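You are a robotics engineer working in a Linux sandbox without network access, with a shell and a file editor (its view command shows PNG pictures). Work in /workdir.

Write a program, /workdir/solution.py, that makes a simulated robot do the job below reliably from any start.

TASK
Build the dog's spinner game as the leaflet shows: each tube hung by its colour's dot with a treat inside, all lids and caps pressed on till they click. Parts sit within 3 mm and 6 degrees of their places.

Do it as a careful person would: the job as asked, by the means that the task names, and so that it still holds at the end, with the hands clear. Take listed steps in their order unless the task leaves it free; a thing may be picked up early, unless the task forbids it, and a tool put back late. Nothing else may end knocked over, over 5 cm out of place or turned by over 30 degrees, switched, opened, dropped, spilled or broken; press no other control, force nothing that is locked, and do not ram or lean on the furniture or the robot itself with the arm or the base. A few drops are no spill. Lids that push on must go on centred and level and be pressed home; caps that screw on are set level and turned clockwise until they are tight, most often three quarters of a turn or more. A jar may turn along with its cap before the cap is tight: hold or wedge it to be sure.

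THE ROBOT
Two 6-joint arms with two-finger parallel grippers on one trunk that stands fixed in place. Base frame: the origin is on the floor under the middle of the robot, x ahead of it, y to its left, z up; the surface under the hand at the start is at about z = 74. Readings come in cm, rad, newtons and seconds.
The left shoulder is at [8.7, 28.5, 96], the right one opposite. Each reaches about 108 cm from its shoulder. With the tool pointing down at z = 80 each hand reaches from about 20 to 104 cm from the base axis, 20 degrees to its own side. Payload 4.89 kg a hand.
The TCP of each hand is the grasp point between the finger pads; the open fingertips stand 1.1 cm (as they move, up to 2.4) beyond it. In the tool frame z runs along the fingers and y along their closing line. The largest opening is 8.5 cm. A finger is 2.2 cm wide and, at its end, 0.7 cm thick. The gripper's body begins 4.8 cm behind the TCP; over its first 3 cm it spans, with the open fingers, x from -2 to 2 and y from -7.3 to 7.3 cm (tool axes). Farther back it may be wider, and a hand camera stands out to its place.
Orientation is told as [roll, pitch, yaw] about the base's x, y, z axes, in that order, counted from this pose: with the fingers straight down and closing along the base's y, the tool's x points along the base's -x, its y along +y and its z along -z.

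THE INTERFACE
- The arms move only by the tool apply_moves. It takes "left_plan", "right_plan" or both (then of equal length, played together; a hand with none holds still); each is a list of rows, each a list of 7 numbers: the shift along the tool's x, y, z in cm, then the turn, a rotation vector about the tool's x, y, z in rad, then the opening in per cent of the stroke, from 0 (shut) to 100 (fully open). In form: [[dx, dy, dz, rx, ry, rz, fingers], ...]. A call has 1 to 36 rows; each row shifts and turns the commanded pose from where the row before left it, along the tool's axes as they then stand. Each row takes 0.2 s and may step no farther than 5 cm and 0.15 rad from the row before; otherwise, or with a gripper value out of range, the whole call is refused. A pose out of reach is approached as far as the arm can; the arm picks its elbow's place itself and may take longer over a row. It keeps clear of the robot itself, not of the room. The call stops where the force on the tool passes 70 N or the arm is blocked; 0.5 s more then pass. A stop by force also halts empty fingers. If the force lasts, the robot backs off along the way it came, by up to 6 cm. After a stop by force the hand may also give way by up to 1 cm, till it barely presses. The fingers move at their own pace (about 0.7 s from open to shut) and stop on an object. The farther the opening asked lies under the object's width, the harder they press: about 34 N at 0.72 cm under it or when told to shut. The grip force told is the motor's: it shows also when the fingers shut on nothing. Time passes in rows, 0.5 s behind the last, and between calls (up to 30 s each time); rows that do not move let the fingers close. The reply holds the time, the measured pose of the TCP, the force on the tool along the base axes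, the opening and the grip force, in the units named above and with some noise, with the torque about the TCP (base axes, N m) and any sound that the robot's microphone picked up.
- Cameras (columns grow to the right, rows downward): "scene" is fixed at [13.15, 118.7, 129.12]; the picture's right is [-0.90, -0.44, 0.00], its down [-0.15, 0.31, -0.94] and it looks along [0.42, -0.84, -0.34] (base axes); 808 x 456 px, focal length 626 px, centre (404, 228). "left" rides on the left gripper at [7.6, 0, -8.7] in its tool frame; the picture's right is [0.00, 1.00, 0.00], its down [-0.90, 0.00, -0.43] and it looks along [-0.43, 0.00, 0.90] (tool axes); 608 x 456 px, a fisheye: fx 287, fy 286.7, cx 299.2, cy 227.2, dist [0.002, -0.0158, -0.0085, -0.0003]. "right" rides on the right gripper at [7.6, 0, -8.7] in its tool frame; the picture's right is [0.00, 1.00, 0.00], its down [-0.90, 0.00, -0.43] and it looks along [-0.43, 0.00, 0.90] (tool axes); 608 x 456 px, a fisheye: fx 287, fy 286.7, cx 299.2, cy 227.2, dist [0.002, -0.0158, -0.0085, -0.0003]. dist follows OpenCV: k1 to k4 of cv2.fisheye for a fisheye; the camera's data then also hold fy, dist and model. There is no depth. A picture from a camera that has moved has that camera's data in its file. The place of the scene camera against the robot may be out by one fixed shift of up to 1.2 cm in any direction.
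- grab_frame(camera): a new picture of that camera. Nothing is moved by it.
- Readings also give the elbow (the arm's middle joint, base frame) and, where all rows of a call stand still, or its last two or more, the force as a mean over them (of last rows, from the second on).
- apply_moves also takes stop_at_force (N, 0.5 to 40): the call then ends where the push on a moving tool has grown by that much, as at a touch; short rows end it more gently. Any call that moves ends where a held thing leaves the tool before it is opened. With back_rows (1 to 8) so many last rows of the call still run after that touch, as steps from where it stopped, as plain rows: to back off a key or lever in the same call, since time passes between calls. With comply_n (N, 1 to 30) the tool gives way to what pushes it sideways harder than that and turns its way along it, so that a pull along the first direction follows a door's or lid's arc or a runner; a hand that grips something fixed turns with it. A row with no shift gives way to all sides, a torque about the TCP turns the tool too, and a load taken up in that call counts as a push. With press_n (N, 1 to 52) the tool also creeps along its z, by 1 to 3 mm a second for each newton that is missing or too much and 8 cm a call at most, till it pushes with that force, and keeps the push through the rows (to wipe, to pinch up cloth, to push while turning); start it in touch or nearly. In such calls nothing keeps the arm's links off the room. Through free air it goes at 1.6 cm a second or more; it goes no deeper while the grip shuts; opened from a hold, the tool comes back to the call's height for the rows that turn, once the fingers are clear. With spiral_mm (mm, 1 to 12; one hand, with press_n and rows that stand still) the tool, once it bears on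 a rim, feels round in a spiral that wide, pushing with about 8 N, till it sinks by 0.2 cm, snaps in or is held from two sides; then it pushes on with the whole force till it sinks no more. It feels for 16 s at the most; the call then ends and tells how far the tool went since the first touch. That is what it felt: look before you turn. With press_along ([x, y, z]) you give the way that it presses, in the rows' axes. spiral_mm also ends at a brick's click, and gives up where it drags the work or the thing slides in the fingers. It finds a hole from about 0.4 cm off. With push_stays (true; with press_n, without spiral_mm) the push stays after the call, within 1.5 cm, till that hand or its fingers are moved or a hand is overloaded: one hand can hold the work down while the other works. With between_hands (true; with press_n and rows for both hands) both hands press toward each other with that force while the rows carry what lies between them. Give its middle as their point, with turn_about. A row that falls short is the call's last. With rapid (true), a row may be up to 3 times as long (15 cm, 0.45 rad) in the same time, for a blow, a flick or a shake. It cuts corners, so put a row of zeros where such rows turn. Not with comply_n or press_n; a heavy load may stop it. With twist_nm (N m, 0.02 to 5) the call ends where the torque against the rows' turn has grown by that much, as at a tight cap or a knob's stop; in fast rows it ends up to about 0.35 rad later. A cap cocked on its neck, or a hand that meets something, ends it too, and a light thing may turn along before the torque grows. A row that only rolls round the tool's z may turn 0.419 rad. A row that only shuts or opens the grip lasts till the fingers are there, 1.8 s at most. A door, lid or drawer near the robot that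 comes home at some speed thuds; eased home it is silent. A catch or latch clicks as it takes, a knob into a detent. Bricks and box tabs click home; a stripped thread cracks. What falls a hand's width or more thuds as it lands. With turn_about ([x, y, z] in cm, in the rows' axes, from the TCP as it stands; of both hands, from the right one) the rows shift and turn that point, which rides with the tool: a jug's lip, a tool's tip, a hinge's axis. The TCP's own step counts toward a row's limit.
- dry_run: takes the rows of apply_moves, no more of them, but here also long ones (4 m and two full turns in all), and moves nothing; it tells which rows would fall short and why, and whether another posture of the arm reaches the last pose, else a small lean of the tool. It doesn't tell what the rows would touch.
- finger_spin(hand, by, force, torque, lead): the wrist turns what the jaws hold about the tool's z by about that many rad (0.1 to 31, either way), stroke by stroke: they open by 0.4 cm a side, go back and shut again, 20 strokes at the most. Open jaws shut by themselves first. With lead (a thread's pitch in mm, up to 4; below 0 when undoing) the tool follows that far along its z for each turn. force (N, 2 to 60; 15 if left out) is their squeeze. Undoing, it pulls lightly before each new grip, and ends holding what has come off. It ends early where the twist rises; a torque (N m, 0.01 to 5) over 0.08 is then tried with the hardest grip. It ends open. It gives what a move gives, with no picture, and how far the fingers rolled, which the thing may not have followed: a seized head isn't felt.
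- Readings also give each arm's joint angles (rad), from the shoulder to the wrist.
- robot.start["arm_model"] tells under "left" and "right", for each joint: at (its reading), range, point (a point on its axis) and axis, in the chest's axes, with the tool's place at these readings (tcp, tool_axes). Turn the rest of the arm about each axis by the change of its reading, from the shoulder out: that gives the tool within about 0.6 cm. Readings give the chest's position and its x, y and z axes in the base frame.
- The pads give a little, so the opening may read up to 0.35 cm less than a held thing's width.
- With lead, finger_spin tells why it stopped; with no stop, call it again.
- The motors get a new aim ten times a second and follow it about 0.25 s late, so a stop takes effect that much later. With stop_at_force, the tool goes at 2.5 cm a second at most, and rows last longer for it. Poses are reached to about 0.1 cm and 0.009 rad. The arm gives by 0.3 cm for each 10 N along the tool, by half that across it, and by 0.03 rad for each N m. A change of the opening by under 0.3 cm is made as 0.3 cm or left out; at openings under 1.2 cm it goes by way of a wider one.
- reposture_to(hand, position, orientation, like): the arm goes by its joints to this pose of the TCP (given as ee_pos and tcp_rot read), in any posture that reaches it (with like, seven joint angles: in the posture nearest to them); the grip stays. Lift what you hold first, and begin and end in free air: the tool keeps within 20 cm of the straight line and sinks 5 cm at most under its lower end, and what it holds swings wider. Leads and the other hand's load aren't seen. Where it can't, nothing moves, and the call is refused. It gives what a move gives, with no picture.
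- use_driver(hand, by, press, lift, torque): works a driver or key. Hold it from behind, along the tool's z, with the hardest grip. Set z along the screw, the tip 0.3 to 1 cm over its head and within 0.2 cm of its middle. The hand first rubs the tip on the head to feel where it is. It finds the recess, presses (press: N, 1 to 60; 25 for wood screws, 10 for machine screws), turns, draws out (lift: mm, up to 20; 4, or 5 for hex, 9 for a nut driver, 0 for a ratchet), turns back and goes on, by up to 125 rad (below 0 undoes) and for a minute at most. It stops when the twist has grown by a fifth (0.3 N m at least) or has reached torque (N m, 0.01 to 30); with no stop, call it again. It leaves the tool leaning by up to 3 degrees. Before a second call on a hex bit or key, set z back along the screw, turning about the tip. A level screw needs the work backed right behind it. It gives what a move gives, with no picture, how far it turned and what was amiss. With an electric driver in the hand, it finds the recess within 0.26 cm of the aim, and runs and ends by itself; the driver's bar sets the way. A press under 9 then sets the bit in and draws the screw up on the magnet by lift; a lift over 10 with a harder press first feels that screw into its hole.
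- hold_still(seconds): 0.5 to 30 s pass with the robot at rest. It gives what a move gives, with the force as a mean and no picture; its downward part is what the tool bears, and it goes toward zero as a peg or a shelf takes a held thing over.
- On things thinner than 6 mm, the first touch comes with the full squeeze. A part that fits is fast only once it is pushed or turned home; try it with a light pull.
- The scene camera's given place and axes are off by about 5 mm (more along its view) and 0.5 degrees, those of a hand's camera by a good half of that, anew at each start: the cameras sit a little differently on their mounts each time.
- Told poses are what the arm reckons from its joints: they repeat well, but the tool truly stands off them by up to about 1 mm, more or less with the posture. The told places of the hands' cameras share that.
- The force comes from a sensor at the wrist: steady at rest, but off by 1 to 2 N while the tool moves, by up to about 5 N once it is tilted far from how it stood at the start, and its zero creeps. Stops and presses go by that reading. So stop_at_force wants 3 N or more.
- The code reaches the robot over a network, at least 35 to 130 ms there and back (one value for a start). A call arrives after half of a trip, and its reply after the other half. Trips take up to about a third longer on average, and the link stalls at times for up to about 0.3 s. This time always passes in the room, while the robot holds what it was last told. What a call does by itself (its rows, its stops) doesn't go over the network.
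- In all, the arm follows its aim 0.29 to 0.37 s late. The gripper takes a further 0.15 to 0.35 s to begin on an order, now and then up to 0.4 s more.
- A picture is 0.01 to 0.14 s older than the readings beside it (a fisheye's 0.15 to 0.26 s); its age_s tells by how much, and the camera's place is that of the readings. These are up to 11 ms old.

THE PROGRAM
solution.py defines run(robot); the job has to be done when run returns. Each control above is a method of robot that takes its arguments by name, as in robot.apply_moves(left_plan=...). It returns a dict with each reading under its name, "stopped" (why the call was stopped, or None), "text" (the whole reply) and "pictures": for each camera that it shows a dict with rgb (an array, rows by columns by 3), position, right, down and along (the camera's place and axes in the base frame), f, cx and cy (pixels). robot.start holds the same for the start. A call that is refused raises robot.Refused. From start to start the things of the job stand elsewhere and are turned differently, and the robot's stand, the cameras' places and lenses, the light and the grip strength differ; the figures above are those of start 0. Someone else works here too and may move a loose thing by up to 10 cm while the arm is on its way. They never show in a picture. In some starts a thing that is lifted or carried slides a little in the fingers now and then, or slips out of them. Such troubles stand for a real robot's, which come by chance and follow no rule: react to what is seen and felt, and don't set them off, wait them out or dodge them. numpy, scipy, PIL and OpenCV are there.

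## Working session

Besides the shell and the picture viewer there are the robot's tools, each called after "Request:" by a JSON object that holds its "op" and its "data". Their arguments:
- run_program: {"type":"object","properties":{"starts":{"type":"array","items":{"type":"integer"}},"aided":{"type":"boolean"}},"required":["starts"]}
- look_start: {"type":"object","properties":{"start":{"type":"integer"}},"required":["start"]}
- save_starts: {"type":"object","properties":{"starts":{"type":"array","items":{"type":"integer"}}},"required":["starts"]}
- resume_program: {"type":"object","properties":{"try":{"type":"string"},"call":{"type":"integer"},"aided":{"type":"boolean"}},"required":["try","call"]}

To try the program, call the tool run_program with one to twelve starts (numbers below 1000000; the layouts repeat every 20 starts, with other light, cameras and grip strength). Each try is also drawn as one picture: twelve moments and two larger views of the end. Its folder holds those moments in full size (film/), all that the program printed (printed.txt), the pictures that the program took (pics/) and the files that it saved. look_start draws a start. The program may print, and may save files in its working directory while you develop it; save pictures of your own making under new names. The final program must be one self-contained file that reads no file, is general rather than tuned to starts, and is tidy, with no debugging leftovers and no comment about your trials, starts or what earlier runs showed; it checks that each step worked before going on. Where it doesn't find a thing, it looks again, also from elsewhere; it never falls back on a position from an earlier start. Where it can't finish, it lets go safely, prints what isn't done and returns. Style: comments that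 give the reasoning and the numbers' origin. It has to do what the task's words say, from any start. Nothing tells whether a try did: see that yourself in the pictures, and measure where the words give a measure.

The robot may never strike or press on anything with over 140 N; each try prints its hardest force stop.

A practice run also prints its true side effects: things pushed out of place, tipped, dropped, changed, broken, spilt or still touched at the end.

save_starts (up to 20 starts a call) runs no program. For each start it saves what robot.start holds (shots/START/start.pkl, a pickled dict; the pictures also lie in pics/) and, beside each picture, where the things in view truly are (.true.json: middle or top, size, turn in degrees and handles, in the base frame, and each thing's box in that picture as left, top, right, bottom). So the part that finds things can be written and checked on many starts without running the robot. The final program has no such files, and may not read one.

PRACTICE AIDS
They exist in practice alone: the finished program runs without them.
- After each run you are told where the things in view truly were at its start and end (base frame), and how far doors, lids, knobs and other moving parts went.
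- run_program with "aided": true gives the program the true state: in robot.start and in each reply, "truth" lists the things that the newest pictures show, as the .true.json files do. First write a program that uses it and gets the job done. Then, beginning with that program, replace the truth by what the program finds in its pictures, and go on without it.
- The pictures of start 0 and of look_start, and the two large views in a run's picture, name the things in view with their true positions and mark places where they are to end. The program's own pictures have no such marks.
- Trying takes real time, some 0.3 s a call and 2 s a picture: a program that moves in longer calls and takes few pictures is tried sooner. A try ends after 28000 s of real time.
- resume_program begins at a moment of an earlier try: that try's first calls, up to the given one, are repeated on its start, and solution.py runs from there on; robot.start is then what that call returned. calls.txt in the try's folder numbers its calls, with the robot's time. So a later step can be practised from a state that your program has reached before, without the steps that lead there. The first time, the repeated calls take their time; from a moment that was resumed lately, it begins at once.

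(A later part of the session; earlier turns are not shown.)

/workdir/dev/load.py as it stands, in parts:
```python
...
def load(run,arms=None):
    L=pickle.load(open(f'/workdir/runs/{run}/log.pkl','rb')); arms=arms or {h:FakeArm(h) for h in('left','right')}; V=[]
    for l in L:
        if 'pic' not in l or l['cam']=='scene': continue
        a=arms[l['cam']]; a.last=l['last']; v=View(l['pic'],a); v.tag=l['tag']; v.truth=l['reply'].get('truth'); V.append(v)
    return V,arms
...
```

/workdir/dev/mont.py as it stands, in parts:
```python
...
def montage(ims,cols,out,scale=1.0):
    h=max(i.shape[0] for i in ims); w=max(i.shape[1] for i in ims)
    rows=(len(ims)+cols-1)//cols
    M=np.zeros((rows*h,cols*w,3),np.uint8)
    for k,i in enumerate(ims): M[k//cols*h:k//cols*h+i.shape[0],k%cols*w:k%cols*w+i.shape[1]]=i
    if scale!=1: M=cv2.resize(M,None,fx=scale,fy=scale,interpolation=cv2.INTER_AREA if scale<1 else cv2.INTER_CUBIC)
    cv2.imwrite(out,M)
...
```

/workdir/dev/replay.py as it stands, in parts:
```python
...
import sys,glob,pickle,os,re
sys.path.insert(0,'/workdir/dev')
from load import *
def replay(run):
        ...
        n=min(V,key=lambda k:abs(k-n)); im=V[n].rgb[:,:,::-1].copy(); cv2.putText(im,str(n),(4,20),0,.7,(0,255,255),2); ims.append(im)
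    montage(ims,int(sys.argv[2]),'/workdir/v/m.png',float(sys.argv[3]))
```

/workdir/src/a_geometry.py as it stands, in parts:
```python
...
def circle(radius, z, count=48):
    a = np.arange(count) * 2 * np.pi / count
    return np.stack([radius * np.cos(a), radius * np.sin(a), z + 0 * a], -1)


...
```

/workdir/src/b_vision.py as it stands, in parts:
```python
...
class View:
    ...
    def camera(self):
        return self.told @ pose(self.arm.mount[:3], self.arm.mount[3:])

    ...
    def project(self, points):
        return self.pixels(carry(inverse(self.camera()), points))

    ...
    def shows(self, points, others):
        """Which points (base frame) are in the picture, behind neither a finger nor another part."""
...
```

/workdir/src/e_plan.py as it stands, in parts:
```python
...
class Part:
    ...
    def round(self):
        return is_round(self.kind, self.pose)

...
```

```bash
cd /workdir; for s in 48 49; do echo == $s; grep -E "PICK|SETBACK|SET DOWN|DROPPED|search" runs/033_start$s/trace.txt | sed 's/np.float64//g' | cut -c1-200 | head -40; done
```

```text
== 48
[45] PICK post right [ 72.34 -51.09  74.05] up 1.0 yaw/lean [40.  0.] w 1.8 3.8 cost 0.1
[56] DROPPED post share 1.0 [70.02  1.45 96.27] thud [('ked post', [54.0, 1.9, 74.9], 90)]
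[56] SETBACK test drop
[82]    search post [([54.0, 1.8, 74.9], (0.0), 0.79), ([73.2, -2.2, 78.9], (-0.2), 0.33), ([73.9, -20.1, 77.5], (0.0), 0.32), ([63.6, -13.6, 82.2], (1.0), 0.2)]
[82]    search treat [([57.8, 1.8, 75.1], (1.0), 0.81), ([63.9, -24.7, 77.7], (1.0), 0.31), ([75.7, 4.0, 77.7], (1.0), 0.3), ([75.7, -23.3, 77.7], (1.0), 0.2)]
[94]    search post [([54.1, 1.9, 74.9], (0.0), 0.87), ([73.9, -20.1, 77.5], (0.0), 0.32), ([72.9, 0.2, 77.5], (0.0), 0.31), ([65.2, -13.9, 82.2], (1.0), 0.14)]
[94]    search treat [([57.9, 1.9, 75.1], (1.0), 0.9), ([75.7, -23.3, 77.7], (1.0), 0.2), ([44.8, -70.9, 75.1], (1.0), 0.2), ([63.6, -24.8, 77.7], (1.0), 0.2)]
[94] PICK post right [55.63  7.26 74.93] up 0.0 yaw/lean [74. 35.] w 4.2 6.2 cost 5.4
[101] SET DOWN [51.2  -3.6  74.05] 1.0
[107] PICK post right [51.23 -3.66 74.05] up 1.0 yaw/lean [-75.   0.] w 1.8 3.8 cost 0.1
[122] PICK post right [ 54.59 -47.59  74.05] up 1.0 yaw/lean [-78.   0.] w 1.8 3.8 cost 0.1
[134] DROPPED post share 0.23 [ 58.1  -38.14  97.13] thud [('ked post', [64.8, -46.8, 74.9], 90)]
[134] SETBACK test drop
[160]    search post [([64.8, -46.8, 74.9], (-0.0), 0.77), ([74.8, 0.2, 76.2], (-0.0), 0.45), ([70.9, 3.9, 78.0], (0.1), 0.41), ([73.9, -20.0, 77.5], (0.0), 0.36)]
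[167]    search post [([64.8, -46.8, 74.9], (0.0), 0.73), ([74.8, 0.2, 76.2], (-0.0), 0.45), ([70.9, 3.9, 78.0], (0.1), 0.41), ([72.5, -19.7, 78.9], (-0.2), 0.3)]
[167] PICK post right [ 61.57 -42.22  74.95] up 0.0 yaw/lean [-55.   0.] w 4.2 6.2 cost 1.9
[173] SET DOWN [47.03  5.56 74.95] 0.0
[179] PICK post left [46.99  5.56 74.95] up 0.0 yaw/lean [-145.   35.] w 4.2 6.2 cost 5.3
[187] SET DOWN [51.6   8.8  74.05] 1.0
[193] PICK post right [51.52  8.8  74.05] up 1.0 yaw/lean [-85.   0.] w 1.8 3.8 cost 0.2
[202] SETBACK the right arm did not arrive: stopped in row 5 (right hand): the held thing left the tool; the commanded pose is now the measured one
[228]    search post [([50.9, -0.7, 74.9], (0.0), 0.79), ([70.8, 4.0, 78.8], (-0.4), 0.44), ([73.9, -20.1, 77.5], (0.0), 0.34), ([44.6, -51.1, 75.8], (-0.0), 0.28)]
[235]    search post [([50.8, -0.7, 74.9], (0.0), 0.79), ([74.7, 0.1, 76.3], (-0.0), 0.43), ([73.9, -20.1, 77.5], (0.0), 0.34), ([44.3, -3.4, 76.1], (0.0), 0.2)]
[235] PICK post right [49.06  4.65 74.95] up 0.0 yaw/lean [109.  35.] w 4.2 6.2 cost 5.2
[241] SET DOWN [51.6   8.8  74.05] 1.0
[247] PICK post right [51.51  8.82 74.05] up 1.0 yaw/lean [79.  0.] w 1.8 3.8 cost 0.2
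[262] PICK post right [ 60.6  -54.78  74.05] up 1.0 yaw/lean [-80.   0.] w 1.8 3.8 cost 1.1
[274] DROPPED post share 0.0 [ 60.77 -53.73  97.27] thud [('ked post', [64.6, -67.3, 76.4], 106)]
[274] SETBACK test drop
[300]    search post [([64.6, -67.5, 76.3], (-0.2), 0.66), ([74.6, 0.3, 76.8], (-0.0), 0.38), ([74.5, -20.0, 77.5], (0.0), 0.31), ([68.4, -19.2, 82.2], (1.0), 0.25)]
[307]    search post [([64.6, -67.3, 76.3], (-0.3), 0.87), ([74.6, 0.3, 76.8], (-0.0), 0.38), ([74.5, -20.0, 77.5], (0.0), 0.31), ([44.7, 2.0, 76.2], (-0.0), 0.26)]
[307] PICK post right [ 66.82 -56.23  74.05] up 1.0 yaw/lean [-69.   0.] w 1.8 3.8 cost 0.1
[328] SETBACK no post is seen where it can be taken
[354]    search post [([64.6, -67.5, 76.3], (-0.2), 0.65), ([74.6, 0.4, 76.7], (-0.1), 0.43), ([73.9, -20.1, 77.5], (0.0), 0.38), ([70.8, 3.9, 78.4], (0.1), 0.31)]
[361]    search post [([64.6, -67.3, 76.3], (-0.3), 0.83), ([74.6, 0.4, 76.7], (-0.1), 0.43), ([73.9, -20.1, 77.5], (0.0), 0.38), ([70.8, 3.9, 78.4], (0.1), 0.31)]
[361] SETBACK no post is seen where it can be taken
[386]    search post [([64.6, -67.5, 76.3], (-0.2), 0.65), ([74.5, 0.2, 77.1], (-0.1), 0.43), ([73.9, -20.1, 77.5], (0.0), 0.38), ([44.6, -51.4, 75.8], (-0.0), 0.28)]
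[393]    search post [([64.6, -67.4, 76.4], (-0.3), 0.83), ([74.5, 0.2, 77.1], (-0.1), 0.43), ([73.9, -20.1, 77.5], (0.0), 0.38), ([62.4, 34.1, 74.4], (0.0), 0.36)]
[393] SETBACK no post is seen where it can be taken
[418]    search post [([64.6, -67.5, 76.3], (-0.2), 0.64), ([71.3, 3.9, 78.3], (-0.4), 0.44), ([74.0, -20.4, 77.2], (0.1), 0.43), ([44.6, -51.3, 75.8], (0.0), 0.28)]
== 49
[45]    search tube [([64.8, -32.1, 78.6], (1.0), 0.56)]
[45] PICK post right [ 74.82 -24.73  74.03] up 1.0 yaw/lean [19.  0.] w 1.8 3.8 cost 0.0
[56] DROPPED post share 0.0 [ 74.42 -23.88  96.24] thud [('ked post', [64.6, -28.2, 76.1], 90)]
[56] SETBACK test drop
[82]    search post [([64.5, -28.2, 76.1], (0.0), 0.73), ([64.2, 2.8, 76.3], (-0.0), 0.38), ([63.4, 1.6, 78.9], (0.2), 0.28), ([33.1, 13.5, 74.3], (0.2), 0.25)]
[89]    search post [([64.5, -28.2, 76.1], (0.0), 0.74), ([64.2, 2.8, 76.3], (-0.0), 0.38), ([63.4, 1.6, 78.9], (0.2), 0.28), ([33.4, 14.3, 76.2], (-0.2), 0.25)]
[89] PICK post right [ 69.62 -25.89  76.13] up 0.0 yaw/lean [ 25. -10.] w 1.8 2.7 cost 5.4
[95] SET DOWN [50.38 11.9  76.13] 0.0
[101] PICK post left [50.41 11.82 76.13] up 0.0 yaw/lean [-5. 35.] w 1.8 3.8 cost 3.5
[109] SET DOWN [46.   14.   74.03] 1.0
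[115] PICK post left [46.04 13.91 74.03] up 1.0 yaw/lean [-5.  0.] w 1.8 3.8 cost 0.0
[137] PICK post right [ 54.56 -46.87  74.03] up 1.0 yaw/lean [-36.   0.] w 1.8 3.8 cost 0.1
[150] DROPPED post share 1.0 [59.57 -3.85 97.27] thud [('ked post', [65.1, 2.3, 77.5], 90)]
[150] SETBACK test drop
[176]    search post [([65.0, 2.1, 77.5], (0.0), 0.69), ([58.3, -22.1, 78.3], (-0.0), 0.41), ([34.5, 2.8, 75.6], (-0.0), 0.34), ([33.2, 14.2, 74.7], (0.0), 0.28)]
[182]    search post [([65.1, 2.2, 77.6], (-0.0), 0.78), ([58.3, -22.1, 78.3], (-0.0), 0.41), ([34.5, 2.8, 75.6], (-0.0), 0.34), ([33.5, 14.1, 76.3], (-0.0), 0.26)]
[182] PICK post right [ 58.8  -39.48  74.03] up 1.0 yaw/lean [66.  0.] w 1.8 3.8 cost 0.1
[197] PICK post right [ 47.64 -37.86  74.03] up 1.0 yaw/lean [-78.   0.] w 1.8 3.8 cost 0.1
[209] DROPPED post share 0.86 [ 57.84 -15.27  97.22] thud [('ked post', [65.0, 2.2, 77.5], 90), ('ked post', [62.1, -25.3, 77.0], 111)]
[209] SETBACK test drop
[235]    search post [([64.9, 2.1, 77.5], (0.0), 0.7), ([65.6, -16.9, 79.5], (-0.0), 0.3), ([56.8, 1.6, 82.2], (1.0), 0.28), ([33.2, 14.5, 74.7], (-0.0), 0.28)]
[261]    search post [([65.1, 2.2, 77.6], (-0.0), 0.78), ([62.7, -28.2, 74.9], (0.0), 0.5), ([64.1, -16.5, 77.5], (0.0), 0.24), ([34.0, -59.1, 76.3], (-0.2), 0.23)]
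[268]    search post [([62.7, -28.2, 74.9], (0.0), 0.5), ([64.1, -16.5, 77.5], (0.0), 0.24), ([58.2, 5.9, 78.9], (-0.2), 0.23), ([32.9, 13.3, 74.9], (0.0), 0.18)]
[293]    search post [([71.4, 38.9, 74.2], (-0.2), 0.43), ([62.8, -28.0, 74.9], (0.0), 0.28), ([63.1, 4.3, 78.9], (0.2), 0.24), ([64.1, -17.8, 77.5], (0.0), 0.2)]
[299]    search post [([62.8, -28.0, 74.9], (0.0), 0.28), ([63.1, 4.3, 78.9], (0.2), 0.24), ([64.1, -17.8, 77.5], (0.0), 0.2), ([72.3, 39.1, 74.9], (0.0), 0.18)]
[299] PICK cap left [62.   13.3  74.03] up 1.0 yaw/lean [-27.   0.] w 4.9 6.9 cost 3.0
[306] SET DOWN [45.6  14.   74.03] 1.0
[312] PICK cap left [73.3   5.51 74.03] up 1.0 yaw/lean [11.  0.] w 4.9 6.9 cost 1.0
[319] SET DOWN [69.6  30.8  74.03] 1.0
[325] SETBACK no post is seen where it can be taken
[352]    search post [([64.9, 2.1, 77.7], (0.0), 0.74), ([34.4, 14.2, 75.5], (0.1), 0.47), ([33.3, 27.3, 76.3], (0.4), 0.4), ([62.4, -23.9, 78.1], (0.0), 0.39)]
[377]    search post [([65.0, 2.2, 77.7], (-0.0), 0.76), ([62.7, -28.0, 75.9], (-0.3), 0.44), ([33.3, -67.1, 76.1], (-0.3), 0.29), ([64.6, -18.3, 78.4], (0.0), 0.29)]
[383]    search post [([62.7, -28.0, 75.9], (-0.3), 0.44), ([64.6, -18.3, 78.4], (0.0), 0.29), ([58.7, -21.8, 78.9], (-0.2), 0.25), ([63.2, 4.8, 78.9], (0.2), 0.23)]
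[408]    search post [([63.0, -28.6, 75.6], (-0.4), 0.49), ([57.2, -7.3, 82.2], (1.0), 0.35), ([58.6, -21.8, 78.9], (-0.2), 0.24), ([63.2, 4.8, 78.9], (0.2), 0.23)]
[408] SETBACK no post is seen where it can be taken
[434]    search post [([64.9, 2.1, 77.8], (0.0), 0.72), ([63.0, -29.0, 74.9], (0.0), 0.55), ([64.3, -17.2, 78.7], (0.0), 0.4), ([34.5, 14.2, 75.5], (0.0), 0.37)]
[460]    search post [([65.1, 2.2, 77.5], (0.0), 0.71), ([62.8, -27.9, 75.9], (-0.3), 0.49), ([33.4, -67.7, 76.5], (0.3), 0.28), ([64.7, -18.2, 78.7], (0.0), 0.26)]
[467]    search post [([62.8, -27.9, 75.9], (-0.3), 0.49), ([64.7, -18.2, 78.7], (0.0), 0.26), ([58.0, 1.4, 82.2], (1.0), 0.21), ([34.6, -0.5, 77.0], (0.0), 0.21)]
[473]    search post [([62.8, -27.9, 75.9], (-0.3), 0.49), ([64.7, -18.2, 78.7], (0.0), 0.26), ([32.8, 12.5, 76.3], (0.2), 0.18), ([64.4, 5.7, 78.7], (0.0), 0.17)]
[498]    search post [([71.9, 39.0, 74.3], (0.0), 0.48), ([62.8, -28.0, 75.8], (-0.3), 0.48), ([64.7, -18.2, 78.7], (0.0), 0.26), ([63.0, 4.8, 78.9], (-0.2), 0.22)]
```

```bash
cd /workdir; grep -h DROPPED runs/033_start5*/trace.txt | cut -c1-220; echo; grep -E "PICK|SETBACK|SET DOWN|move" runs/033_start49/trace.txt | sed -n '/^\[49[89]\]\|^\[5/p' | cut -c1-170 | head -24; for s in 51 52 53; do echo == $s; grep -E "PICK|SETBACK|SET DOWN|DROPPED" runs/033_start$s/trace.txt | cut -c1-150 | head -36; done
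```

```text
[56] DROPPED post share 0.0 [ 74.54 -44.12  96.19] thud [('ked post', [86.3, -41.8, 74.9], 90)]
[141] DROPPED post share 0.0 [ 55.57 -30.54  97.31] thud [('ked post', [55.7, -27.6, 74.9], 90)]
[259] DROPPED post share 0.0 [ 57.65 -43.14  97.16] thud [('ked post', [67.5, -31.3, 74.9], 90), ('ked post', [56.4, -32.3, 74.9], 90)]
[464] DROPPED post share 0.0 [ 62.52 -30.15  97.25] thud [('ked post', [57.9, -18.3, 74.9], 90)]
[57] DROPPED post share 0.0 [77.64  8.97 96.19] thud [('ked post', [84.1, 9.5, 79.6], 39)]
[161] DROPPED post share 0.0 [ 59.35 -36.29  97.18] thud [('ked post', [84.1, 9.5, 79.6], 39), ('ked post', [64.7, -28.8, 76.1], 90)]
[317] DROPPED post share 0.0 [ 69.74 -41.35  97.25] thud [('ked post', [67.1, -26.9, 74.9], 90), ('ked post', [84.1, 9.5, 79.6], 39)]
[57] DROPPED post share 1.0 [78.01 18.86 96.34] thud [('ked post', [57.4, 12.9, 74.9], 90)]
[150] DROPPED post share 0.0 [ 61.21 -38.57  97.07] thud [('ked post', [68.5, -32.3, 76.1], 90)]
[238] DROPPED post share 1.0 [78.16 10.73 97.29] thud [('ked post', [60.6, 11.5, 74.9], 90)]
[312] DROPPED post share 0.54 [ 72.62 -11.86  97.22] thud [('ked post', [81.1, -12.5, 76.5], 77)]
[56] DROPPED post share 0.0 [ 65.79 -49.89  96.22] thud [('ked post', [75.4, -46.5, 76.1], 90)]
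[267] DROPPED post share 1.0 [62.78 -1.73 97.19] thud [('ked post', [41.7, 3.5, 74.9], 90)]
[390] DROPPED post share 0.0 [ 47.05 -38.23  97.25] thud [('ked post', [56.1, -44.3, 76.1], 90)]

[50]    move r z 83.73 miss [-0.01 -0.02 -0.05] F [0.45 0.06 0.46] op 1.8 32.6  
[55]    move r z 96.31 miss [-0.03 -0.03 -0.07] F [ 0.88 -0.25 -0.21] op 2.81 0.1 thud 
[56] SETBACK test drop
[57]    move r z 96.31 miss [-0.03 -0.03 -0.07] F [0.74 0.06 0.25] op 2.88 0.1  
[504] PICK post left [60.19 -0.54 77.53] up 0.0 yaw/lean [-151.   -0.] w 4.2 6.2 cost 1.8
[507]    move l z 79.15 miss [-0.    0.   -0.02] F [-0.19 -0.15  0.8 ] op 6.24 0.1  
[509]    move l z 79.17 miss [-0.    0.   -0.04] F [-0.29  0.01  0.88] op 4.2 32.8  
[510] SET DOWN [45.29 33.53 74.93] 0.0
[515]    move l z 76.53 miss [ 0.03  0.06 -0.61] F [-0.5 -0.4  0.2] op 4.2 32.9  TOUCH
[516]    move l z 76.53 miss [-0.   -0.01  0.  ] F [-0.25 -0.46  0.63] op 5.32 0.1  
[516] PICK post left [45.2  33.59 74.93] up 0.0 yaw/lean [29. 35.] w 4.2 6.2 cost 5.1
[520]    move l z 83.23 miss [-3.73  0.   -5.3 ] F [-1.5 -0.7  1.4] op 6.24 0.0  
[522]    move l z 83.13 miss [-3.71 -0.08 -5.2 ] F [-0.97 -0.72  1.93] op 6.24 0.0  
[523]    move l z 83.13 miss [-3.71 -0.07 -5.2 ] F [-0.79 -0.69  2.05] op 0.0 17.7  
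[523] SETBACK the fingers have not closed on the post
[524]    move l z 83.13 miss [-3.71 -0.07 -5.2 ] F [-0.78 -0.68  2.01] op 1.08 0.0  
[525] SETBACK the left arm did not arrive: None
[576] PICK post left [45.1  33.51 74.93] up 0.0 yaw/lean [-150.  -45.] w 4.2 6.2 cost 8.1
[580]    move l z 88.02 miss [ 8.05 -0.06 -8.03] F [-1.4 -0.9  2. ] op 6.2 0.0  
[582]    move l z 88.02 miss [ 8.08 -0.06 -7.99] F [-1.61 -1.    1.94] op 6.2 0.0  
[583]    move l z 88.02 miss [ 8.08 -0.06 -7.99] F [-1.6  -0.99  1.91] op 0.0 23.2  
[583] SETBACK the fingers have not closed on the post
[584]    move l z 88.03 miss [ 8.09 -0.06 -8.  ] F [-1.6  -0.99  1.91] op 1.08 0.0  
[586] SETBACK the left arm did not arrive: None
== 51
[45] PICK post left [78.54  8.74 74.04] up 1.0 yaw/lean [-16.   0.] w 1.8 3.8 cost 0.0
[57] DROPPED post share 0.0 [77.64  8.97 96.19] thud [('ked post', [84.1, 9.5, 79.6], 39)]
[57] SETBACK test drop
[134] PICK post right [ 80.2  -32.32  74.04] up 1.0 yaw/lean [-27.   0.] w 1.8 3.8 cost 0.0
[149] PICK post right [ 59.26 -37.33  74.04] up 1.0 yaw/lean [56.  0.] w 1.8 3.8 cost 0.1
[161] DROPPED post share 0.0 [ 59.35 -36.29  97.18] thud [('ked post', [84.1, 9.5, 79.6], 39), ('ked post', [64.7, -28.8, 76.1], 90)]
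[161] SETBACK test drop
[265] PICK post right [ 61.8  -33.63  76.14] up 0.0 yaw/lean [59. 10.] w 1.8 3.8 cost 2.1
[272] SET DOWN [ 41.49 -48.7   76.14] -0.0
[278] PICK post right [ 41.44 -48.71  76.14] up 0.0 yaw/lean [-151.   35.] w 1.8 3.8 cost 3.8
[285] SET DOWN [ 47.6  -43.6   74.04] 1.0
[291] PICK post right [ 47.57 -43.56  74.04] up 1.0 yaw/lean [-1.  0.] w 1.8 3.8 cost 0.0
[305] PICK post right [ 69.93 -42.27  74.04] up 1.0 yaw/lean [-73.   0.] w 1.8 3.8 cost 0.1
[317] DROPPED post share 0.0 [ 69.74 -41.35  97.25] thud [('ked post', [67.1, -26.9, 74.9], 90), ('ked post', [84.1, 9.5, 79.6], 39)]
[317] SETBACK test drop
[427] PICK tube right [ 72.5  -28.01  74.04] up 1.0 yaw/lean [36.  0.] w 4.1 6.1 cost 0.1
[434] SET DOWN [ 48.   -42.4   74.04] 1.0
[440] PICK post right [ 68.67 -32.3   74.95] up -0.01 yaw/lean [106.  10.] w 4.2 6.2 cost 3.0
[447] SET DOWN [ 55.42 -49.16  74.94] -0.0
[453] PICK post right [ 55.44 -49.15  74.94] up -0.0 yaw/lean [-164.   35.] w 4.2 6.2 cost 5.3
[460] SET DOWN [ 53.2  -32.8   74.04] 1.0
[466] PICK post right [ 53.18 -32.82  74.04] up 1.0 yaw/lean [76.  0.] w 1.8 3.8 cost 0.1
[480] SETBACK no post is seen where it can be taken
[570] SETBACK no post is seen where it can be taken
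[648] SETBACK no post is seen where it can be taken
[732] SETBACK no post is seen where it can be taken
[828] SETBACK no post is seen where it can be taken
[918] SETBACK no post is seen where it can be taken
== 52
[45] PICK post left [ 68.75 -17.91  74.03] up 1.0 yaw/lean [-9.  0.] w 1.8 3.8 cost 1.0
[57] DROPPED post share 1.0 [78.01 18.86 96.34] thud [('ked post', [57.4, 12.9, 74.9], 90)]
[57] SETBACK test drop
[90] PICK post left [52.29 10.74 74.93] up 0.0 yaw/lean [-158.   35.] w 4.2 6.2 cost 5.3
[96] SET DOWN [61.6  12.   74.03] 1.0
[102] PICK post left [61.46 12.07 74.03] up 1.0 yaw/lean [-68.   0.] w 1.8 3.8 cost 0.1
[137] PICK post right [ 60.96 -39.47  74.03] up 1.0 yaw/lean [35. 10.] w 1.8 3.8 cost 1.1
[150] DROPPED post share 0.0 [ 61.21 -38.57  97.07] thud [('ked post', [68.5, -32.3, 76.1], 90)]
[150] SETBACK test drop
[183] PICK post right [ 64.5  -36.19  76.13] up 0.0 yaw/lean [43.  0.] w 1.8 3.8 cost 1.1
[189] SET DOWN [57.12  8.57 76.13] 0.0
[195] PICK post left [57.2   8.52 76.13] up -0.0 yaw/lean [-137.   35.] w 1.8 3.8 cost 3.7
[203] SET DOWN [61.2  12.4  74.03] 1.0
[209] PICK post right [ 74.95 -34.45  74.03] up 1.0 yaw/lean [81.  0.] w 1.8 3.8 cost 0.1
[225] PICK post left [61.14 12.42 74.03] up 1.0 yaw/lean [13.  0.] w 1.8 3.8 cost 0.0
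[238] DROPPED post share 1.0 [78.16 10.73 97.29] thud [('ked post', [60.6, 11.5, 74.9], 90)]
[238] SETBACK test drop
[271] PICK post left [66.29 11.73 74.93] up 0.0 yaw/lean [ 3. 35.] w 4.2 6.2 cost 5.0
[277] SET DOWN [61.6  12.   74.03] 1.0
[283] PICK post left [61.68 11.97 74.03] up 1.0 yaw/lean [-57.   0.] w 1.8 3.8 cost 0.1
[298] PICK post right [ 66.03 -28.67  74.03] up 1.0 yaw/lean [90.  0.] w 1.8 3.8 cost 0.2
[312] DROPPED post share 0.54 [ 72.62 -11.86  97.22] thud [('ked post', [81.1, -12.5, 76.5], 77)]
[312] SETBACK test drop
[345] PICK tube right [ 77.23 -22.52  74.03] up 1.0 yaw/lean [-37.   0.] w 4.1 6.1 cost 0.1
[351] SET DOWN [ 64.4  -38.    74.03] 1.0
[357] PICK treat right [ 68.53 -12.4   74.02] up 1.0 yaw/lean [-0.  0.] w 2.19 4.19 cost 0.3
[367] SET DOWN [ 76.8  -37.2   74.02] 1.0
[373] PICK tube right [ 92.19 -16.5   74.03] up 1.0 yaw/lean [23. 10.] w 4.1 6.1 cost 1.1
[381] SET DOWN [61.6  12.   74.03] 1.0
[386] SETBACK the tube has slipped out of the fingers
[426] SETBACK no post is seen where it can be taken
[458] SETBACK no post is seen where it can be taken
[490] SETBACK no post is seen where it can be taken
[522] SETBACK no post is seen where it can be taken
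== 53
[45] PICK post right [ 65.79 -50.94  74.01] up 1.0 yaw/lean [16.  0.] w 1.8 3.8 cost 0.0
[56] DROPPED post share 0.0 [ 65.79 -49.89  96.22] thud [('ked post', [75.4, -46.5, 76.1], 90)]
[56] SETBACK test drop
[89] PICK post right [ 70.4  -49.05  76.11] up 0.0 yaw/lean [27.  0.] w 1.8 3.8 cost 0.0
[95] SET DOWN [ 42.52 -46.53  76.11] 0.0
[101] PICK post right [ 42.65 -46.57  76.11] up 0.0 yaw/lean [-33. -45.] w 1.8 3.8 cost 6.7
[108] SET DOWN [ 47.2  -49.6   74.01] 1.0
[114] PICK post right [ 47.23 -49.6   74.01] up 1.0 yaw/lean [-4.  0.] w 1.8 3.8 cost 0.0
[115] SETBACK the right arm did not arrive: None
[147] PICK post right [ 51.2  -52.25  74.91] up 0.0 yaw/lean [ -8. -45.] w 4.2 6.2 cost 7.8
[150] SETBACK the fingers met something on the way to the post
[183] PICK post right [ 51.2  -52.23  74.91] up 0.0 yaw/lean [ -8. -45.] w 4.2 6.2 cost 11.8
[189] SET DOWN [ 46.8  -49.6   74.01] 1.0
[195] PICK post right [ 46.64 -39.09  74.01] up 1.0 yaw/lean [-35.   0.] w 1.8 3.8 cost 0.1
[196] SETBACK the right arm did not arrive: None
[228] PICK post right [ 44.17 -53.34  76.11] up 0.0 yaw/lean [72. 35.] w 1.8 3.8 cost 3.6
[235] SET DOWN [ 46.8  -49.6   74.01] 1.0
[241] PICK post right [ 78.14 -29.97  74.01] up 1.0 yaw/lean [-47.   0.] w 1.8 3.8 cost 0.1
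[255] PICK post right [ 57.02 -42.28  74.01] up 1.0 yaw/lean [81.  0.] w 1.8 3.8 cost 0.1
[267] DROPPED post share 1.0 [62.78 -1.73 97.19] thud [('ked post', [41.7, 3.5, 74.9], 90)]
[267] SETBACK test drop
[351] PICK post left [47.11  2.34 74.91] up 0.0 yaw/lean [-12.  35.] w 4.2 6.2 cost 5.0
[357] SET DOWN [47.2   2.8  74.01] 1.0
[363] PICK post left [47.15  2.83 74.01] up 1.0 yaw/lean [78.  0.] w 1.8 3.8 cost 0.1
[377] PICK post right [ 46.63 -39.09  74.01] up 1.0 yaw/lean [145.   0.] w 1.8 3.8 cost 0.3
[390] DROPPED post share 0.0 [ 47.05 -38.23  97.25] thud [('ked post', [56.1, -44.3, 76.1], 90)]
[390] SETBACK test drop
[481] PICK post right [ 51.78 -40.73  76.11] up 0.0 yaw/lean [-39. -45.] w 1.8 3.8 cost 6.4
[487] SET DOWN [ 51.6  -40.8   74.01] 1.0
[493] PICK post right [ 51.64 -40.76  74.01] up 1.0 yaw/lean [-9.  0.] w 1.8 3.8 cost 0.0
[508] PICK post right [ 47.32 -49.96  74.01] up 1.0 yaw/lean [72.  0.] w 4.2 6.2 cost 1.6
[598] PICK post right [ 47.39 -50.02  74.  ] up 1.0 yaw/lean [-108.   -0.] w 4.2 6.2 cost 1.7
```

```bash
cd /workdir; cat > dev/jl.py <<'E'
import sys,pickle,numpy as np
from scipy.spatial.transform import Rotation
np.set_printoptions(precision=2,suppress=True,linewidth=220)
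L=pickle.load(open(f'/workdir/runs/{sys.argv[1]}/calls.pkl','rb')); h=sys.argv[2]
for n in range(int(sys.argv[3]),int(sys.argv[4])+1):
    name,kw,r=L[n-1]
    if h+'_plan' not in kw: continue
    a=r.get('aim'); s=''
    if a is not None:
        yaw=np.arctan2(-a[0,1],a[1,1]); s=f"aim {a[:3,3]} {np.degrees(yaw):.0f}/{np.degrees(np.arctan2(a[0,2]*np.cos(yaw)+a[1,2]*np.sin(yaw),-a[2,2])):.0f}"
    print(n,len(kw[h+'_plan']),s,'at',np.array(r[h+'_ee_pos']),np.degrees(r[h+'_tcp_rot']).round(),'q',np.degrees(r[h+'_joint angles']).round().astype(int),(r['stopped'] or '')[:60],{k:v for k,v in r.items() if k not in('t','aim','stopped','truth','chest position','chest axes') and not k.startswith(('left_','right_'))})
E
python3 dev/jl.py 033_start53 right 101 118; python3 dev/jl.py 033_start53 right 189 199;  python3 dev/jl.py 033_start49 left 516 526; python3 dev/jl.py 033_start49 left 576 586; python3 -c "
import pickle; s=pickle.load(open('/workdir/runs/033_start53/start0.pkl','rb')); print(s['arm_model']['right'])"
```

```text
101 2 aim [ 50.16 -51.58  76.75] -34/0 at [ 50.16 -51.58  76.75] [  1.  -0. -34.] q [-30  21   0 132 153  89   4]  {"right joints allow a turn about the tool's z of": [2.967, -2.967]}
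102 6 aim [ 50.16 -51.58  88.81] -34/0 at [ 50.14 -51.57  88.83] [  0.   0. -34.] q [-30   4   0 126 130  90   4]  {"right joints allow a turn about the tool's z of": [2.967, -2.967]}
103 9 aim [ 50.56 -51.8   88.89] -33/-45 at [ 50.59 -51.78  88.92] [  0.  45. -34.] q [-31  28   0  93  76  88   2]  {"right joints allow a turn about the tool's z of": [2.967, -2.967]}
105 7 aim [ 50.52 -51.76  76.77] -33/-45 at [ 50.52 -51.75  76.78] [  0.  45. -33.] q [-30  38   0  98  91  88   2]  {"right joints allow a turn about the tool's z of": [2.967, -2.967]}
107 2 aim [ 50.52 -51.76  76.77] -33/-45 at [ 50.52 -51.75  76.79] [  0.  45. -33.] q [-30  38   0  98  91  88   2]  {"right joints allow a turn about the tool's z of": [2.967, -2.967]}
109 6 aim [ 50.52 -51.76  89.3 ] -33/-45 at [ 50.53 -51.73  89.31] [  0.  45. -33.] q [-30  28   0  93  76  88   2]  {"right joints allow a turn about the tool's z of": [2.967, -2.967]}
110 16 aim [ 46.51 -49.6   95.95] -3/45 at [ 46.6  -49.57  96.02] [ -0. -45.  -3.] q [-49 -20   0 157 172  60 -35]  {"right joints allow a turn about the tool's z of": [3.665, -2.443]}
112 3 aim [ 46.51 -49.6   95.95] -3/45 at [ 46.6  -49.57  96.01] [ -0. -45.  -3.] q [-49 -20   0 157 172  60 -35]  {"right joints allow a turn about the tool's z of": [3.665, -2.443]}
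113 6 aim [ 46.51 -49.6   82.85] -3/45 at [ 46.55 -49.56  93.38] [ -0. -45.  -3.] q [-49 -13   0 159 182  60 -36]  {'right hand out of reach, approached as far as the arm can': "row 1 (row 1: the arm would meet the robot's body; short by 0.7 cm and 0.0 rad)", "right joints allow a turn about the tool's z of": [3.665, -2.443]}
114 2 aim [ 46.51 -49.6   82.85] -3/45 at [ 46.55 -49.56  93.38] [ -0. -45.  -3.] q [-49 -13   0 159 182  60 -36]  {"right joints allow a turn about the tool's z of": [3.665, -2.443], 'heard': 'thud'}
115 4 aim [ 46.51 -49.6   88.89] -3/45 at [ 46.5  -49.52  99.5 ] [ -0. -45.  -3.] q [-49 -28   0 153 161  60 -36]  {"right joints allow a turn about the tool's z of": [3.665, -2.443]}
116 9 aim [ 48.   -42.   105.01] -0/0 at [ 48.03 -42.04 105.  ] [0. 0. 0.] q [-19 -12   0 114 102  90 -19]  {"right joints allow a turn about the tool's z of": [3.316, -2.618]}
118 6 aim [ 64.   -42.   105.01] -0/0 at [ 64.04 -41.99 104.94] [0. 0. 0.] q [-13  11   0  92 103  90 -14]  {"right joints allow a turn about the tool's z of": [3.142, -2.793]}
190 6 aim [ 60.45 -53.51  89.17] -8/-45 at [ 60.43 -53.52  89.16] [ 0. 45. -8.] q [-22  41   0  71  68 100 -10]  {"right joints allow a turn about the tool's z of": [3.142, -2.793]}
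191 16 aim [ 45.09 -49.42  95.83] -8/45 at [ 45.1  -49.48  95.91] [ -0. -45.  -8.] q [-49 -24   0 159 172  63 -32]  {"right joints allow a turn about the tool's z of": [3.491, -2.443]}
193 3 aim [ 45.08 -49.42  95.83] -8/45 at [ 45.1  -49.48  95.9 ] [ -0. -45.  -8.] q [-49 -24   0 159 172  63 -32]  {"right joints allow a turn about the tool's z of": [3.491, -2.443]}
194 6 aim [ 45.08 -49.42  82.72] -8/45 at [ 45.1  -49.48  95.9 ] [ -0. -45.  -8.] q [-49 -24   0 159 172  63 -32]  {'right hand out of reach, approached as far as the arm can': "row 1 (row 1: the arm would meet the robot's body; short by 3.3 cm and 0.0 rad)", "right joints allow a turn about the tool's z of": [3.491, -2.443]}
195 2 aim [ 45.08 -49.42  82.72] -8/45 at [ 45.1  -49.48  95.9 ] [ -0. -45.  -8.] q [-49 -24   0 159 172  63 -32]  {"right joints allow a turn about the tool's z of": [3.491, -2.443], 'heard': 'thud'}
196 4 aim [ 45.08 -49.42  88.9 ] -8/45 at [ 45.1  -49.47 102.1 ] [ -0. -45.  -8.] q [-49 -36   0 152 153  63 -32]  {"right joints allow a turn about the tool's z of": [3.491, -2.443]}
197 9 aim [ 48.   -42.   105.01] -0/0 at [ 48.02 -42.08 104.97] [ 0. -0.  0.] q [-19 -12   0 114 103  90 -19]  {"right joints allow a turn about the tool's z of": [3.316, -2.618]}
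199 6 aim [ 64.   -42.   105.01] -0/0 at [ 64.04 -42.06 104.94] [0. 0. 0.] q [-13  11   0  92 103  90 -13]  {"right joints allow a turn about the tool's z of": [3.142, -2.793]}
516 2 aim [37.23 29.1  76.53] 30/1 at [37.24 29.09 76.53] [ 0. -1. 30.] q [  0  11   0 150 163  91  29]  {"left joints allow a turn about the tool's z of": [3.491, -2.443]}
517 6 aim [37.23 29.1  89.84] 30/1 at [37.23 29.05 89.92] [ 0. -1. 30.] q [  0 -15   0 141 127  91  29]  {"left joints allow a turn about the tool's z of": [3.491, -2.443]}
518 7 aim [37.1  29.03 90.03] 29/35 at [37.17 29.01 90.08] [  0. -35.  29.] q [ 17 -10   0 155 171 115  41]  {"left joints allow a turn about the tool's z of": [3.665, -2.269]}
520 7 aim [36.97 28.88 76.75] 29/35 at [36.98 28.89 83.23] [  0. -35.  29.] q [ 17  12   0 159 197 115  41]  {'left hand out of reach, approached as far as the arm can': "row 4 (row 4: the arm would meet the robot's body; short by 3.0 cm and 0.0 rad)", "left joints allow a turn about the tool's z of": [3.665, 0.0]}
522 3 aim [37.13 28.99 76.74] 30/35 at [37.22 28.95 83.13] [  0. -35.  29.] q [ 17  13   0 159 197 115  41]  {"left joints allow a turn about the tool's z of": [3.665, -2.269]}
523 2 aim [37.13 28.99 76.74] 30/35 at [37.21 28.95 83.13] [  0. -35.  29.] q [ 17  13   0 159 197 115  41]  {"left joints allow a turn about the tool's z of": [3.665, -2.269]}
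524 2 aim [37.13 28.99 76.74] 30/35 at [37.21 28.95 83.13] [  0. -35.  29.] q [ 17  13   0 159 197 115  41]  {"left joints allow a turn about the tool's z of": [3.665, -2.269]}
525 6 aim [37.13 28.99 90.03] 30/35 at [37.16 29.02 96.43] [  0. -35.  29.] q [ 17 -23   0 149 152 115  41]  {"left joints allow a turn about the tool's z of": [3.665, -2.269]}
526 9 aim [ 48.    48.   105.03] -0/0 at [ 47.98  47.97 105.07] [ 0. -0.  0.] q [-27 -11   0 114 103  90 -26]  {"left joints allow a turn about the tool's z of": [2.443, -3.491]}
578 25 aim [36.98 28.89 89.94] -150/-45 at [37.02 28.91 89.93] [   0.   45. -150.] q [  23    1    0  158  191  124 -137]  {"left joints allow a turn about the tool's z of": [0.524, -5.411]}
580 7 aim [36.96 28.89 76.65] -150/-45 at [36.94 28.95 88.02] [   0.   45. -150.] q [  23    8    0  159  199  124 -137]  {'left hand out of reach, approached as far as the arm can': "row 2 (row 2: the arm would meet the robot's body; short by 1.4 cm and 0.0 rad)", "left joints allow a turn about the tool's z of": [0.524, 0.0]}
582 3 aim [36.93 28.86 76.65] -150/-45 at [36.95 28.94 88.02] [   0.   45. -150.] q [  23    8    0  159  199  124 -137]  {"left joints allow a turn about the tool's z of": [0.524, 0.0]}
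583 2 aim [36.93 28.86 76.65] -150/-45 at [36.95 28.94 88.02] [   0.   45. -150.] q [  23    8    0  159  199  124 -137]  {"left joints allow a turn about the tool's z of": [0.524, 0.0]}
584 2 aim [36.93 28.86 76.65] -150/-45 at [36.95 28.94 88.03] [   0.   45. -150.] q [  23    8    0  159  199  124 -137]  {"left joints allow a turn about the tool's z of": [0.524, 0.0]}
586 6 aim [36.93 28.86 89.94] -150/-45 at [ 36.92  28.97 101.31] [   0.   45. -150.] q [  23  -26    0  148  154  124 -137]  {"left joints allow a turn about the tool's z of": [0.524, -5.411]}
{'at': [-0.09093, 0.12113, 0.0, 1.65702, 1.77762, 1.5708, -0.09128], 'range': [[-2.96706, 2.96706], [-1.65806, 1.95477], [0.0, 0.0], [0.03491, 2.86234], [-1.15192, 4.76475], [-2.96706, 2.96706], [-3.05433, 3.05433]], 'point': [[6.0, -42.0, 0.0], [7.25, -28.26, 0.0], [7.25, -28.26, 0.0], [11.18, -41.77, 42.19], [49.38, -45.25, 34.12], [50.53, -32.61, 34.12], [60.49, -33.51, 24.11]], 'axis': [[0.0, 0.0, 1.0], [0.0908, 0.9959, 0.0], [0.0, 0.0, 0.0], [0.0908, 0.9959, 0.0], [-0.0908, -0.9959, 0.0], [-0.9959, 0.0908, 0.0006], [-0.0006, 0.0001, -1.0]], 'slides': [False, False, False, False, False, False, False], 'tcp': [60.48, -33.51, 9.91], 'tool_axes': [[-1.0, -0.0003, 0.0006], [-0.0003, 1.0, 0.0001], [-0.0006, 0.0001, -1.0]]}
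```

```bash
cd /workdir; grep -E "search|CLOSE" runs/033_start51/trace.txt | sed 's/np.float64//g' | cut -c1-200 | head -12; sed -n '/^\[508\]/,$p' runs/033_start53/trace.txt | grep -v "search\|CLOSE" | cut -c1-170 | head -16; sed -n '/^\[373\]/,/^\[387\]/p' runs/033_start52/trace.txt | cut -c1-170 | head -14; python3 - <<'E'
import sys; sys.path.insert(0,'/workdir/dev')
from replay import *
ims=[]
for run,pt in (('033_start51',(84.1,9.5,79.6)),('033_start52',(81.1,-12.5,76.5)),('033_start48',(64.6,-67.3,76.4)),('033_start49',(62.1,-25.3,77))):
    V,_,_=replay(run); lo={'033_start51':60,'033_start52':313,'033_start48':275,'033_start49':210}[run]
    c=[v for n,v in V.items() if n>lo and v.shows(np.array([pt]),())[0] and v.arm.name]
    c.sort(key=lambda v:np.linalg.norm(v.camera()[:3,3]-pt)); v=c[0]
    im=v.rgb[:,:,::-1].copy(); cv2.putText(im,f'{run} {v.n}',(4,20),0,.6,(0,255,255),2); cv2.circle(im,tuple(v.project(np.array(pt)).astype(int).tolist()),3,(255,0,255),-1); ims.append(im)
montage(ims,2,'/workdir/v/m.png',1.0)
E
```

```text
[45]    search tube [([72.1, -28.2, 78.6], (1.0), 0.57)]
[45]    search tube [([45.1, -26.4, 78.6], (1.0), 0.59)]
[84]    search post [([39.3, 30.1, 76.1], (0.0), 0.52), ([39.3, 10.9, 76.1], (0.0), 0.46), ([67.4, 11.1, 76.2], (-0.0), 0.44), ([68.6, -9.5, 77.5], (0.0), 0.37)]
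[84] CLOSE VIEWS [39.3  30.15 76.14]
[90] CLOSE VIEWS [39.32 10.9  76.14]
[96] CLOSE VIEWS [67.36 11.14 76.18]
[102] CLOSE VIEWS [68.65 -9.52 77.54]
[109]    search post [([67.2, 11.1, 77.5], (0.0), 0.31), ([82.7, 9.3, 79.6], (1.0), 0.31), ([39.7, 18.5, 75.4], (-0.1), 0.21), ([68.5, -8.6, 77.5], (0.0), 0.19)]
[134]    search post [([67.2, 11.1, 77.5], (0.0), 0.31), ([82.7, 9.3, 79.6], (1.0), 0.31), ([39.7, 18.5, 75.4], (-0.1), 0.21), ([68.5, -8.6, 77.5], (0.0), 0.19)]
[187]    search post [([64.6, -29.0, 76.1], (0.0), 0.74), ([39.3, 8.7, 76.1], (0.0), 0.49), ([39.3, -2.0, 76.1], (0.0), 0.48), ([66.0, -13.3, 76.5], (0.1), 0.41)]
[187] CLOSE VIEWS [ 64.64 -28.97  76.14]
[194] CLOSE VIEWS [39.34  8.75 76.14]
[508]    move r z 84.64 miss [-0.02 -0.01 -0.01] F [-0.91 -0.82  0.03] op 2.92 0.0  
[508] PICK post right [ 47.32 -49.96  74.01] up 1.0 yaw/lean [72.  0.] w 4.2 6.2 cost 1.6
[511]    measure post 0.78 at [ 47.34 -49.87  79.61] tilt 0.0 | err [0.04 0.13 0.01] tt 0 yaw 0.1
[512]    move r z 83.48 miss [-0.03  0.14 -0.03] F [-0.59 -0.39  0.34] op 6.2 0.1  
[513]    measure post 0.8 at [ 47.34 -49.84  79.6 ] tilt 0.0 | err [ 0.04  0.16 -0.  ] tt 0 yaw -0.1
[514]    move r z 83.51 miss [-0.03  0.14 -0.06] F [-1.02 -0.2   1.97] op 4.2 41.6  
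[515]    load [0.02 0.06 3.91] [-0.23 -0.23] sup [0.74 0.74] at [ 47.17 -49.82  79.63] tilt 0.0 | err [-0.03  0.08  0.03] tt 0 yaw -0.1
[519]    move r z 83.53 miss [ 0.03 -0.1  -0.62] F [-0.9  0.   0.8] op 4.2 41.0  TOUCH
[520]    move r z 83.52 miss [0.   0.01 0.01] F [-0.93  0.    0.12] op 5.28 0.0  
[598] SURVEY table 74.01 wall 84.4 [array([ 0.02, -0.12,  0.07, -0.  , -0.  ,  0.01]), array([ 0.08, -0.21,  0.05, -0.01, -0.  ,  0.  ])] missing [('treat', 3, 1)] [('tub
[598] PICK post right [ 47.39 -50.02  74.  ] up 1.0 yaw/lean [-108.   -0.] w 4.2 6.2 cost 1.7
[601]    measure post 0.81 at [ 47.44 -50.07  79.6 ] tilt 0.0 | err [ 0.04 -0.07 -0.  ] tt 0 yaw 0.4
[602]    move r z 83.52 miss [-0.04 -0.01 -0.08] F [-1.05 -0.12  0.29] op 6.2 0.1  
[603]    measure post 0.72 at [ 47.44 -50.14  79.58] tilt 0.0 | err [ 0.04 -0.14 -0.02] tt 0 yaw 0.7
[604]    move r z 83.53 miss [-0.04  0.   -0.09] F [-1.13 -0.07  0.43] op 4.2 41.2  
[605]    load [-0.02  0.06  3.95] [ 0.4 -0.4] sup [0.6  0.67] at [ 47.5  -50.07  79.58] tilt 0.0 | err [ 0.   -0.07 -0.02] tt 0 yaw 0.7
[373]    move r z 76.8 miss [ 0.09 -0.02  0.  ] F [ 2.09  1.38 -0.84] op 3.28 0.1  
[373] PICK tube right [ 92.19 -16.5   74.03] up 1.0 yaw/lean [23. 10.] w 4.1 6.1 cost 1.1
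[376]    measure tube 0.75 at [ 92.16 -16.48  78.63] tilt 0.0 | err [-0.04 -0.08  0.03] tt 0 yaw -0.3
[376]    gone? post None False 0.97
[377]    move r z 81.8 miss [ 0.04 -0.04 -0.03] F [ 1.96  1.22 -0.55] op 6.08 0.0  
[378]    measure tube 0.78 at [ 92.26 -16.43  78.63] tilt 0.0 | err [ 0.06 -0.03  0.03] tt 0 yaw -0.3
[379]    move r z 81.81 miss [ 0.06 -0.02 -0.04] F [ 2.09  1.7  -0.28] op 6.08 0.1  
[380]    move r z 81.82 miss [ 0.07 -0.02 -0.05] F [ 2.13  1.65 -0.24] op 4.03 36.0  
[381]    load [ 0.41 -0.01  3.16] [-9.92  0.11] sup [0.74 0.75] at [ 92.27 -16.45  78.64] tilt 0.0 | err [0.07 0.05 0.04] tt 0 yaw -0.3
[381] SET DOWN [61.6  12.   74.03] 1.0
[384]    load [ 0.41 -0.01  3.16] [-9.92  0.11] sup [0.68 0.71] at [61.66 12.09 92.06] tilt 0.2 | err [ 0.16 -0.01  0.06] tt 0 yaw -0.2
[386]    move r z 85.13 miss [-0.76  0.07 -3.84] F [ 1.9  0.9 -0.5] op 0.0 20.6  stopped in row 3 (right hand): the held thing left the tool; the commanded 
[386] SETBACK the tube has slipped out of the fingers
[387]    move r z 85.13 miss [0. 0. 0.] F [ 1.87  0.94 -0.43] op 5.07 0.3  
```

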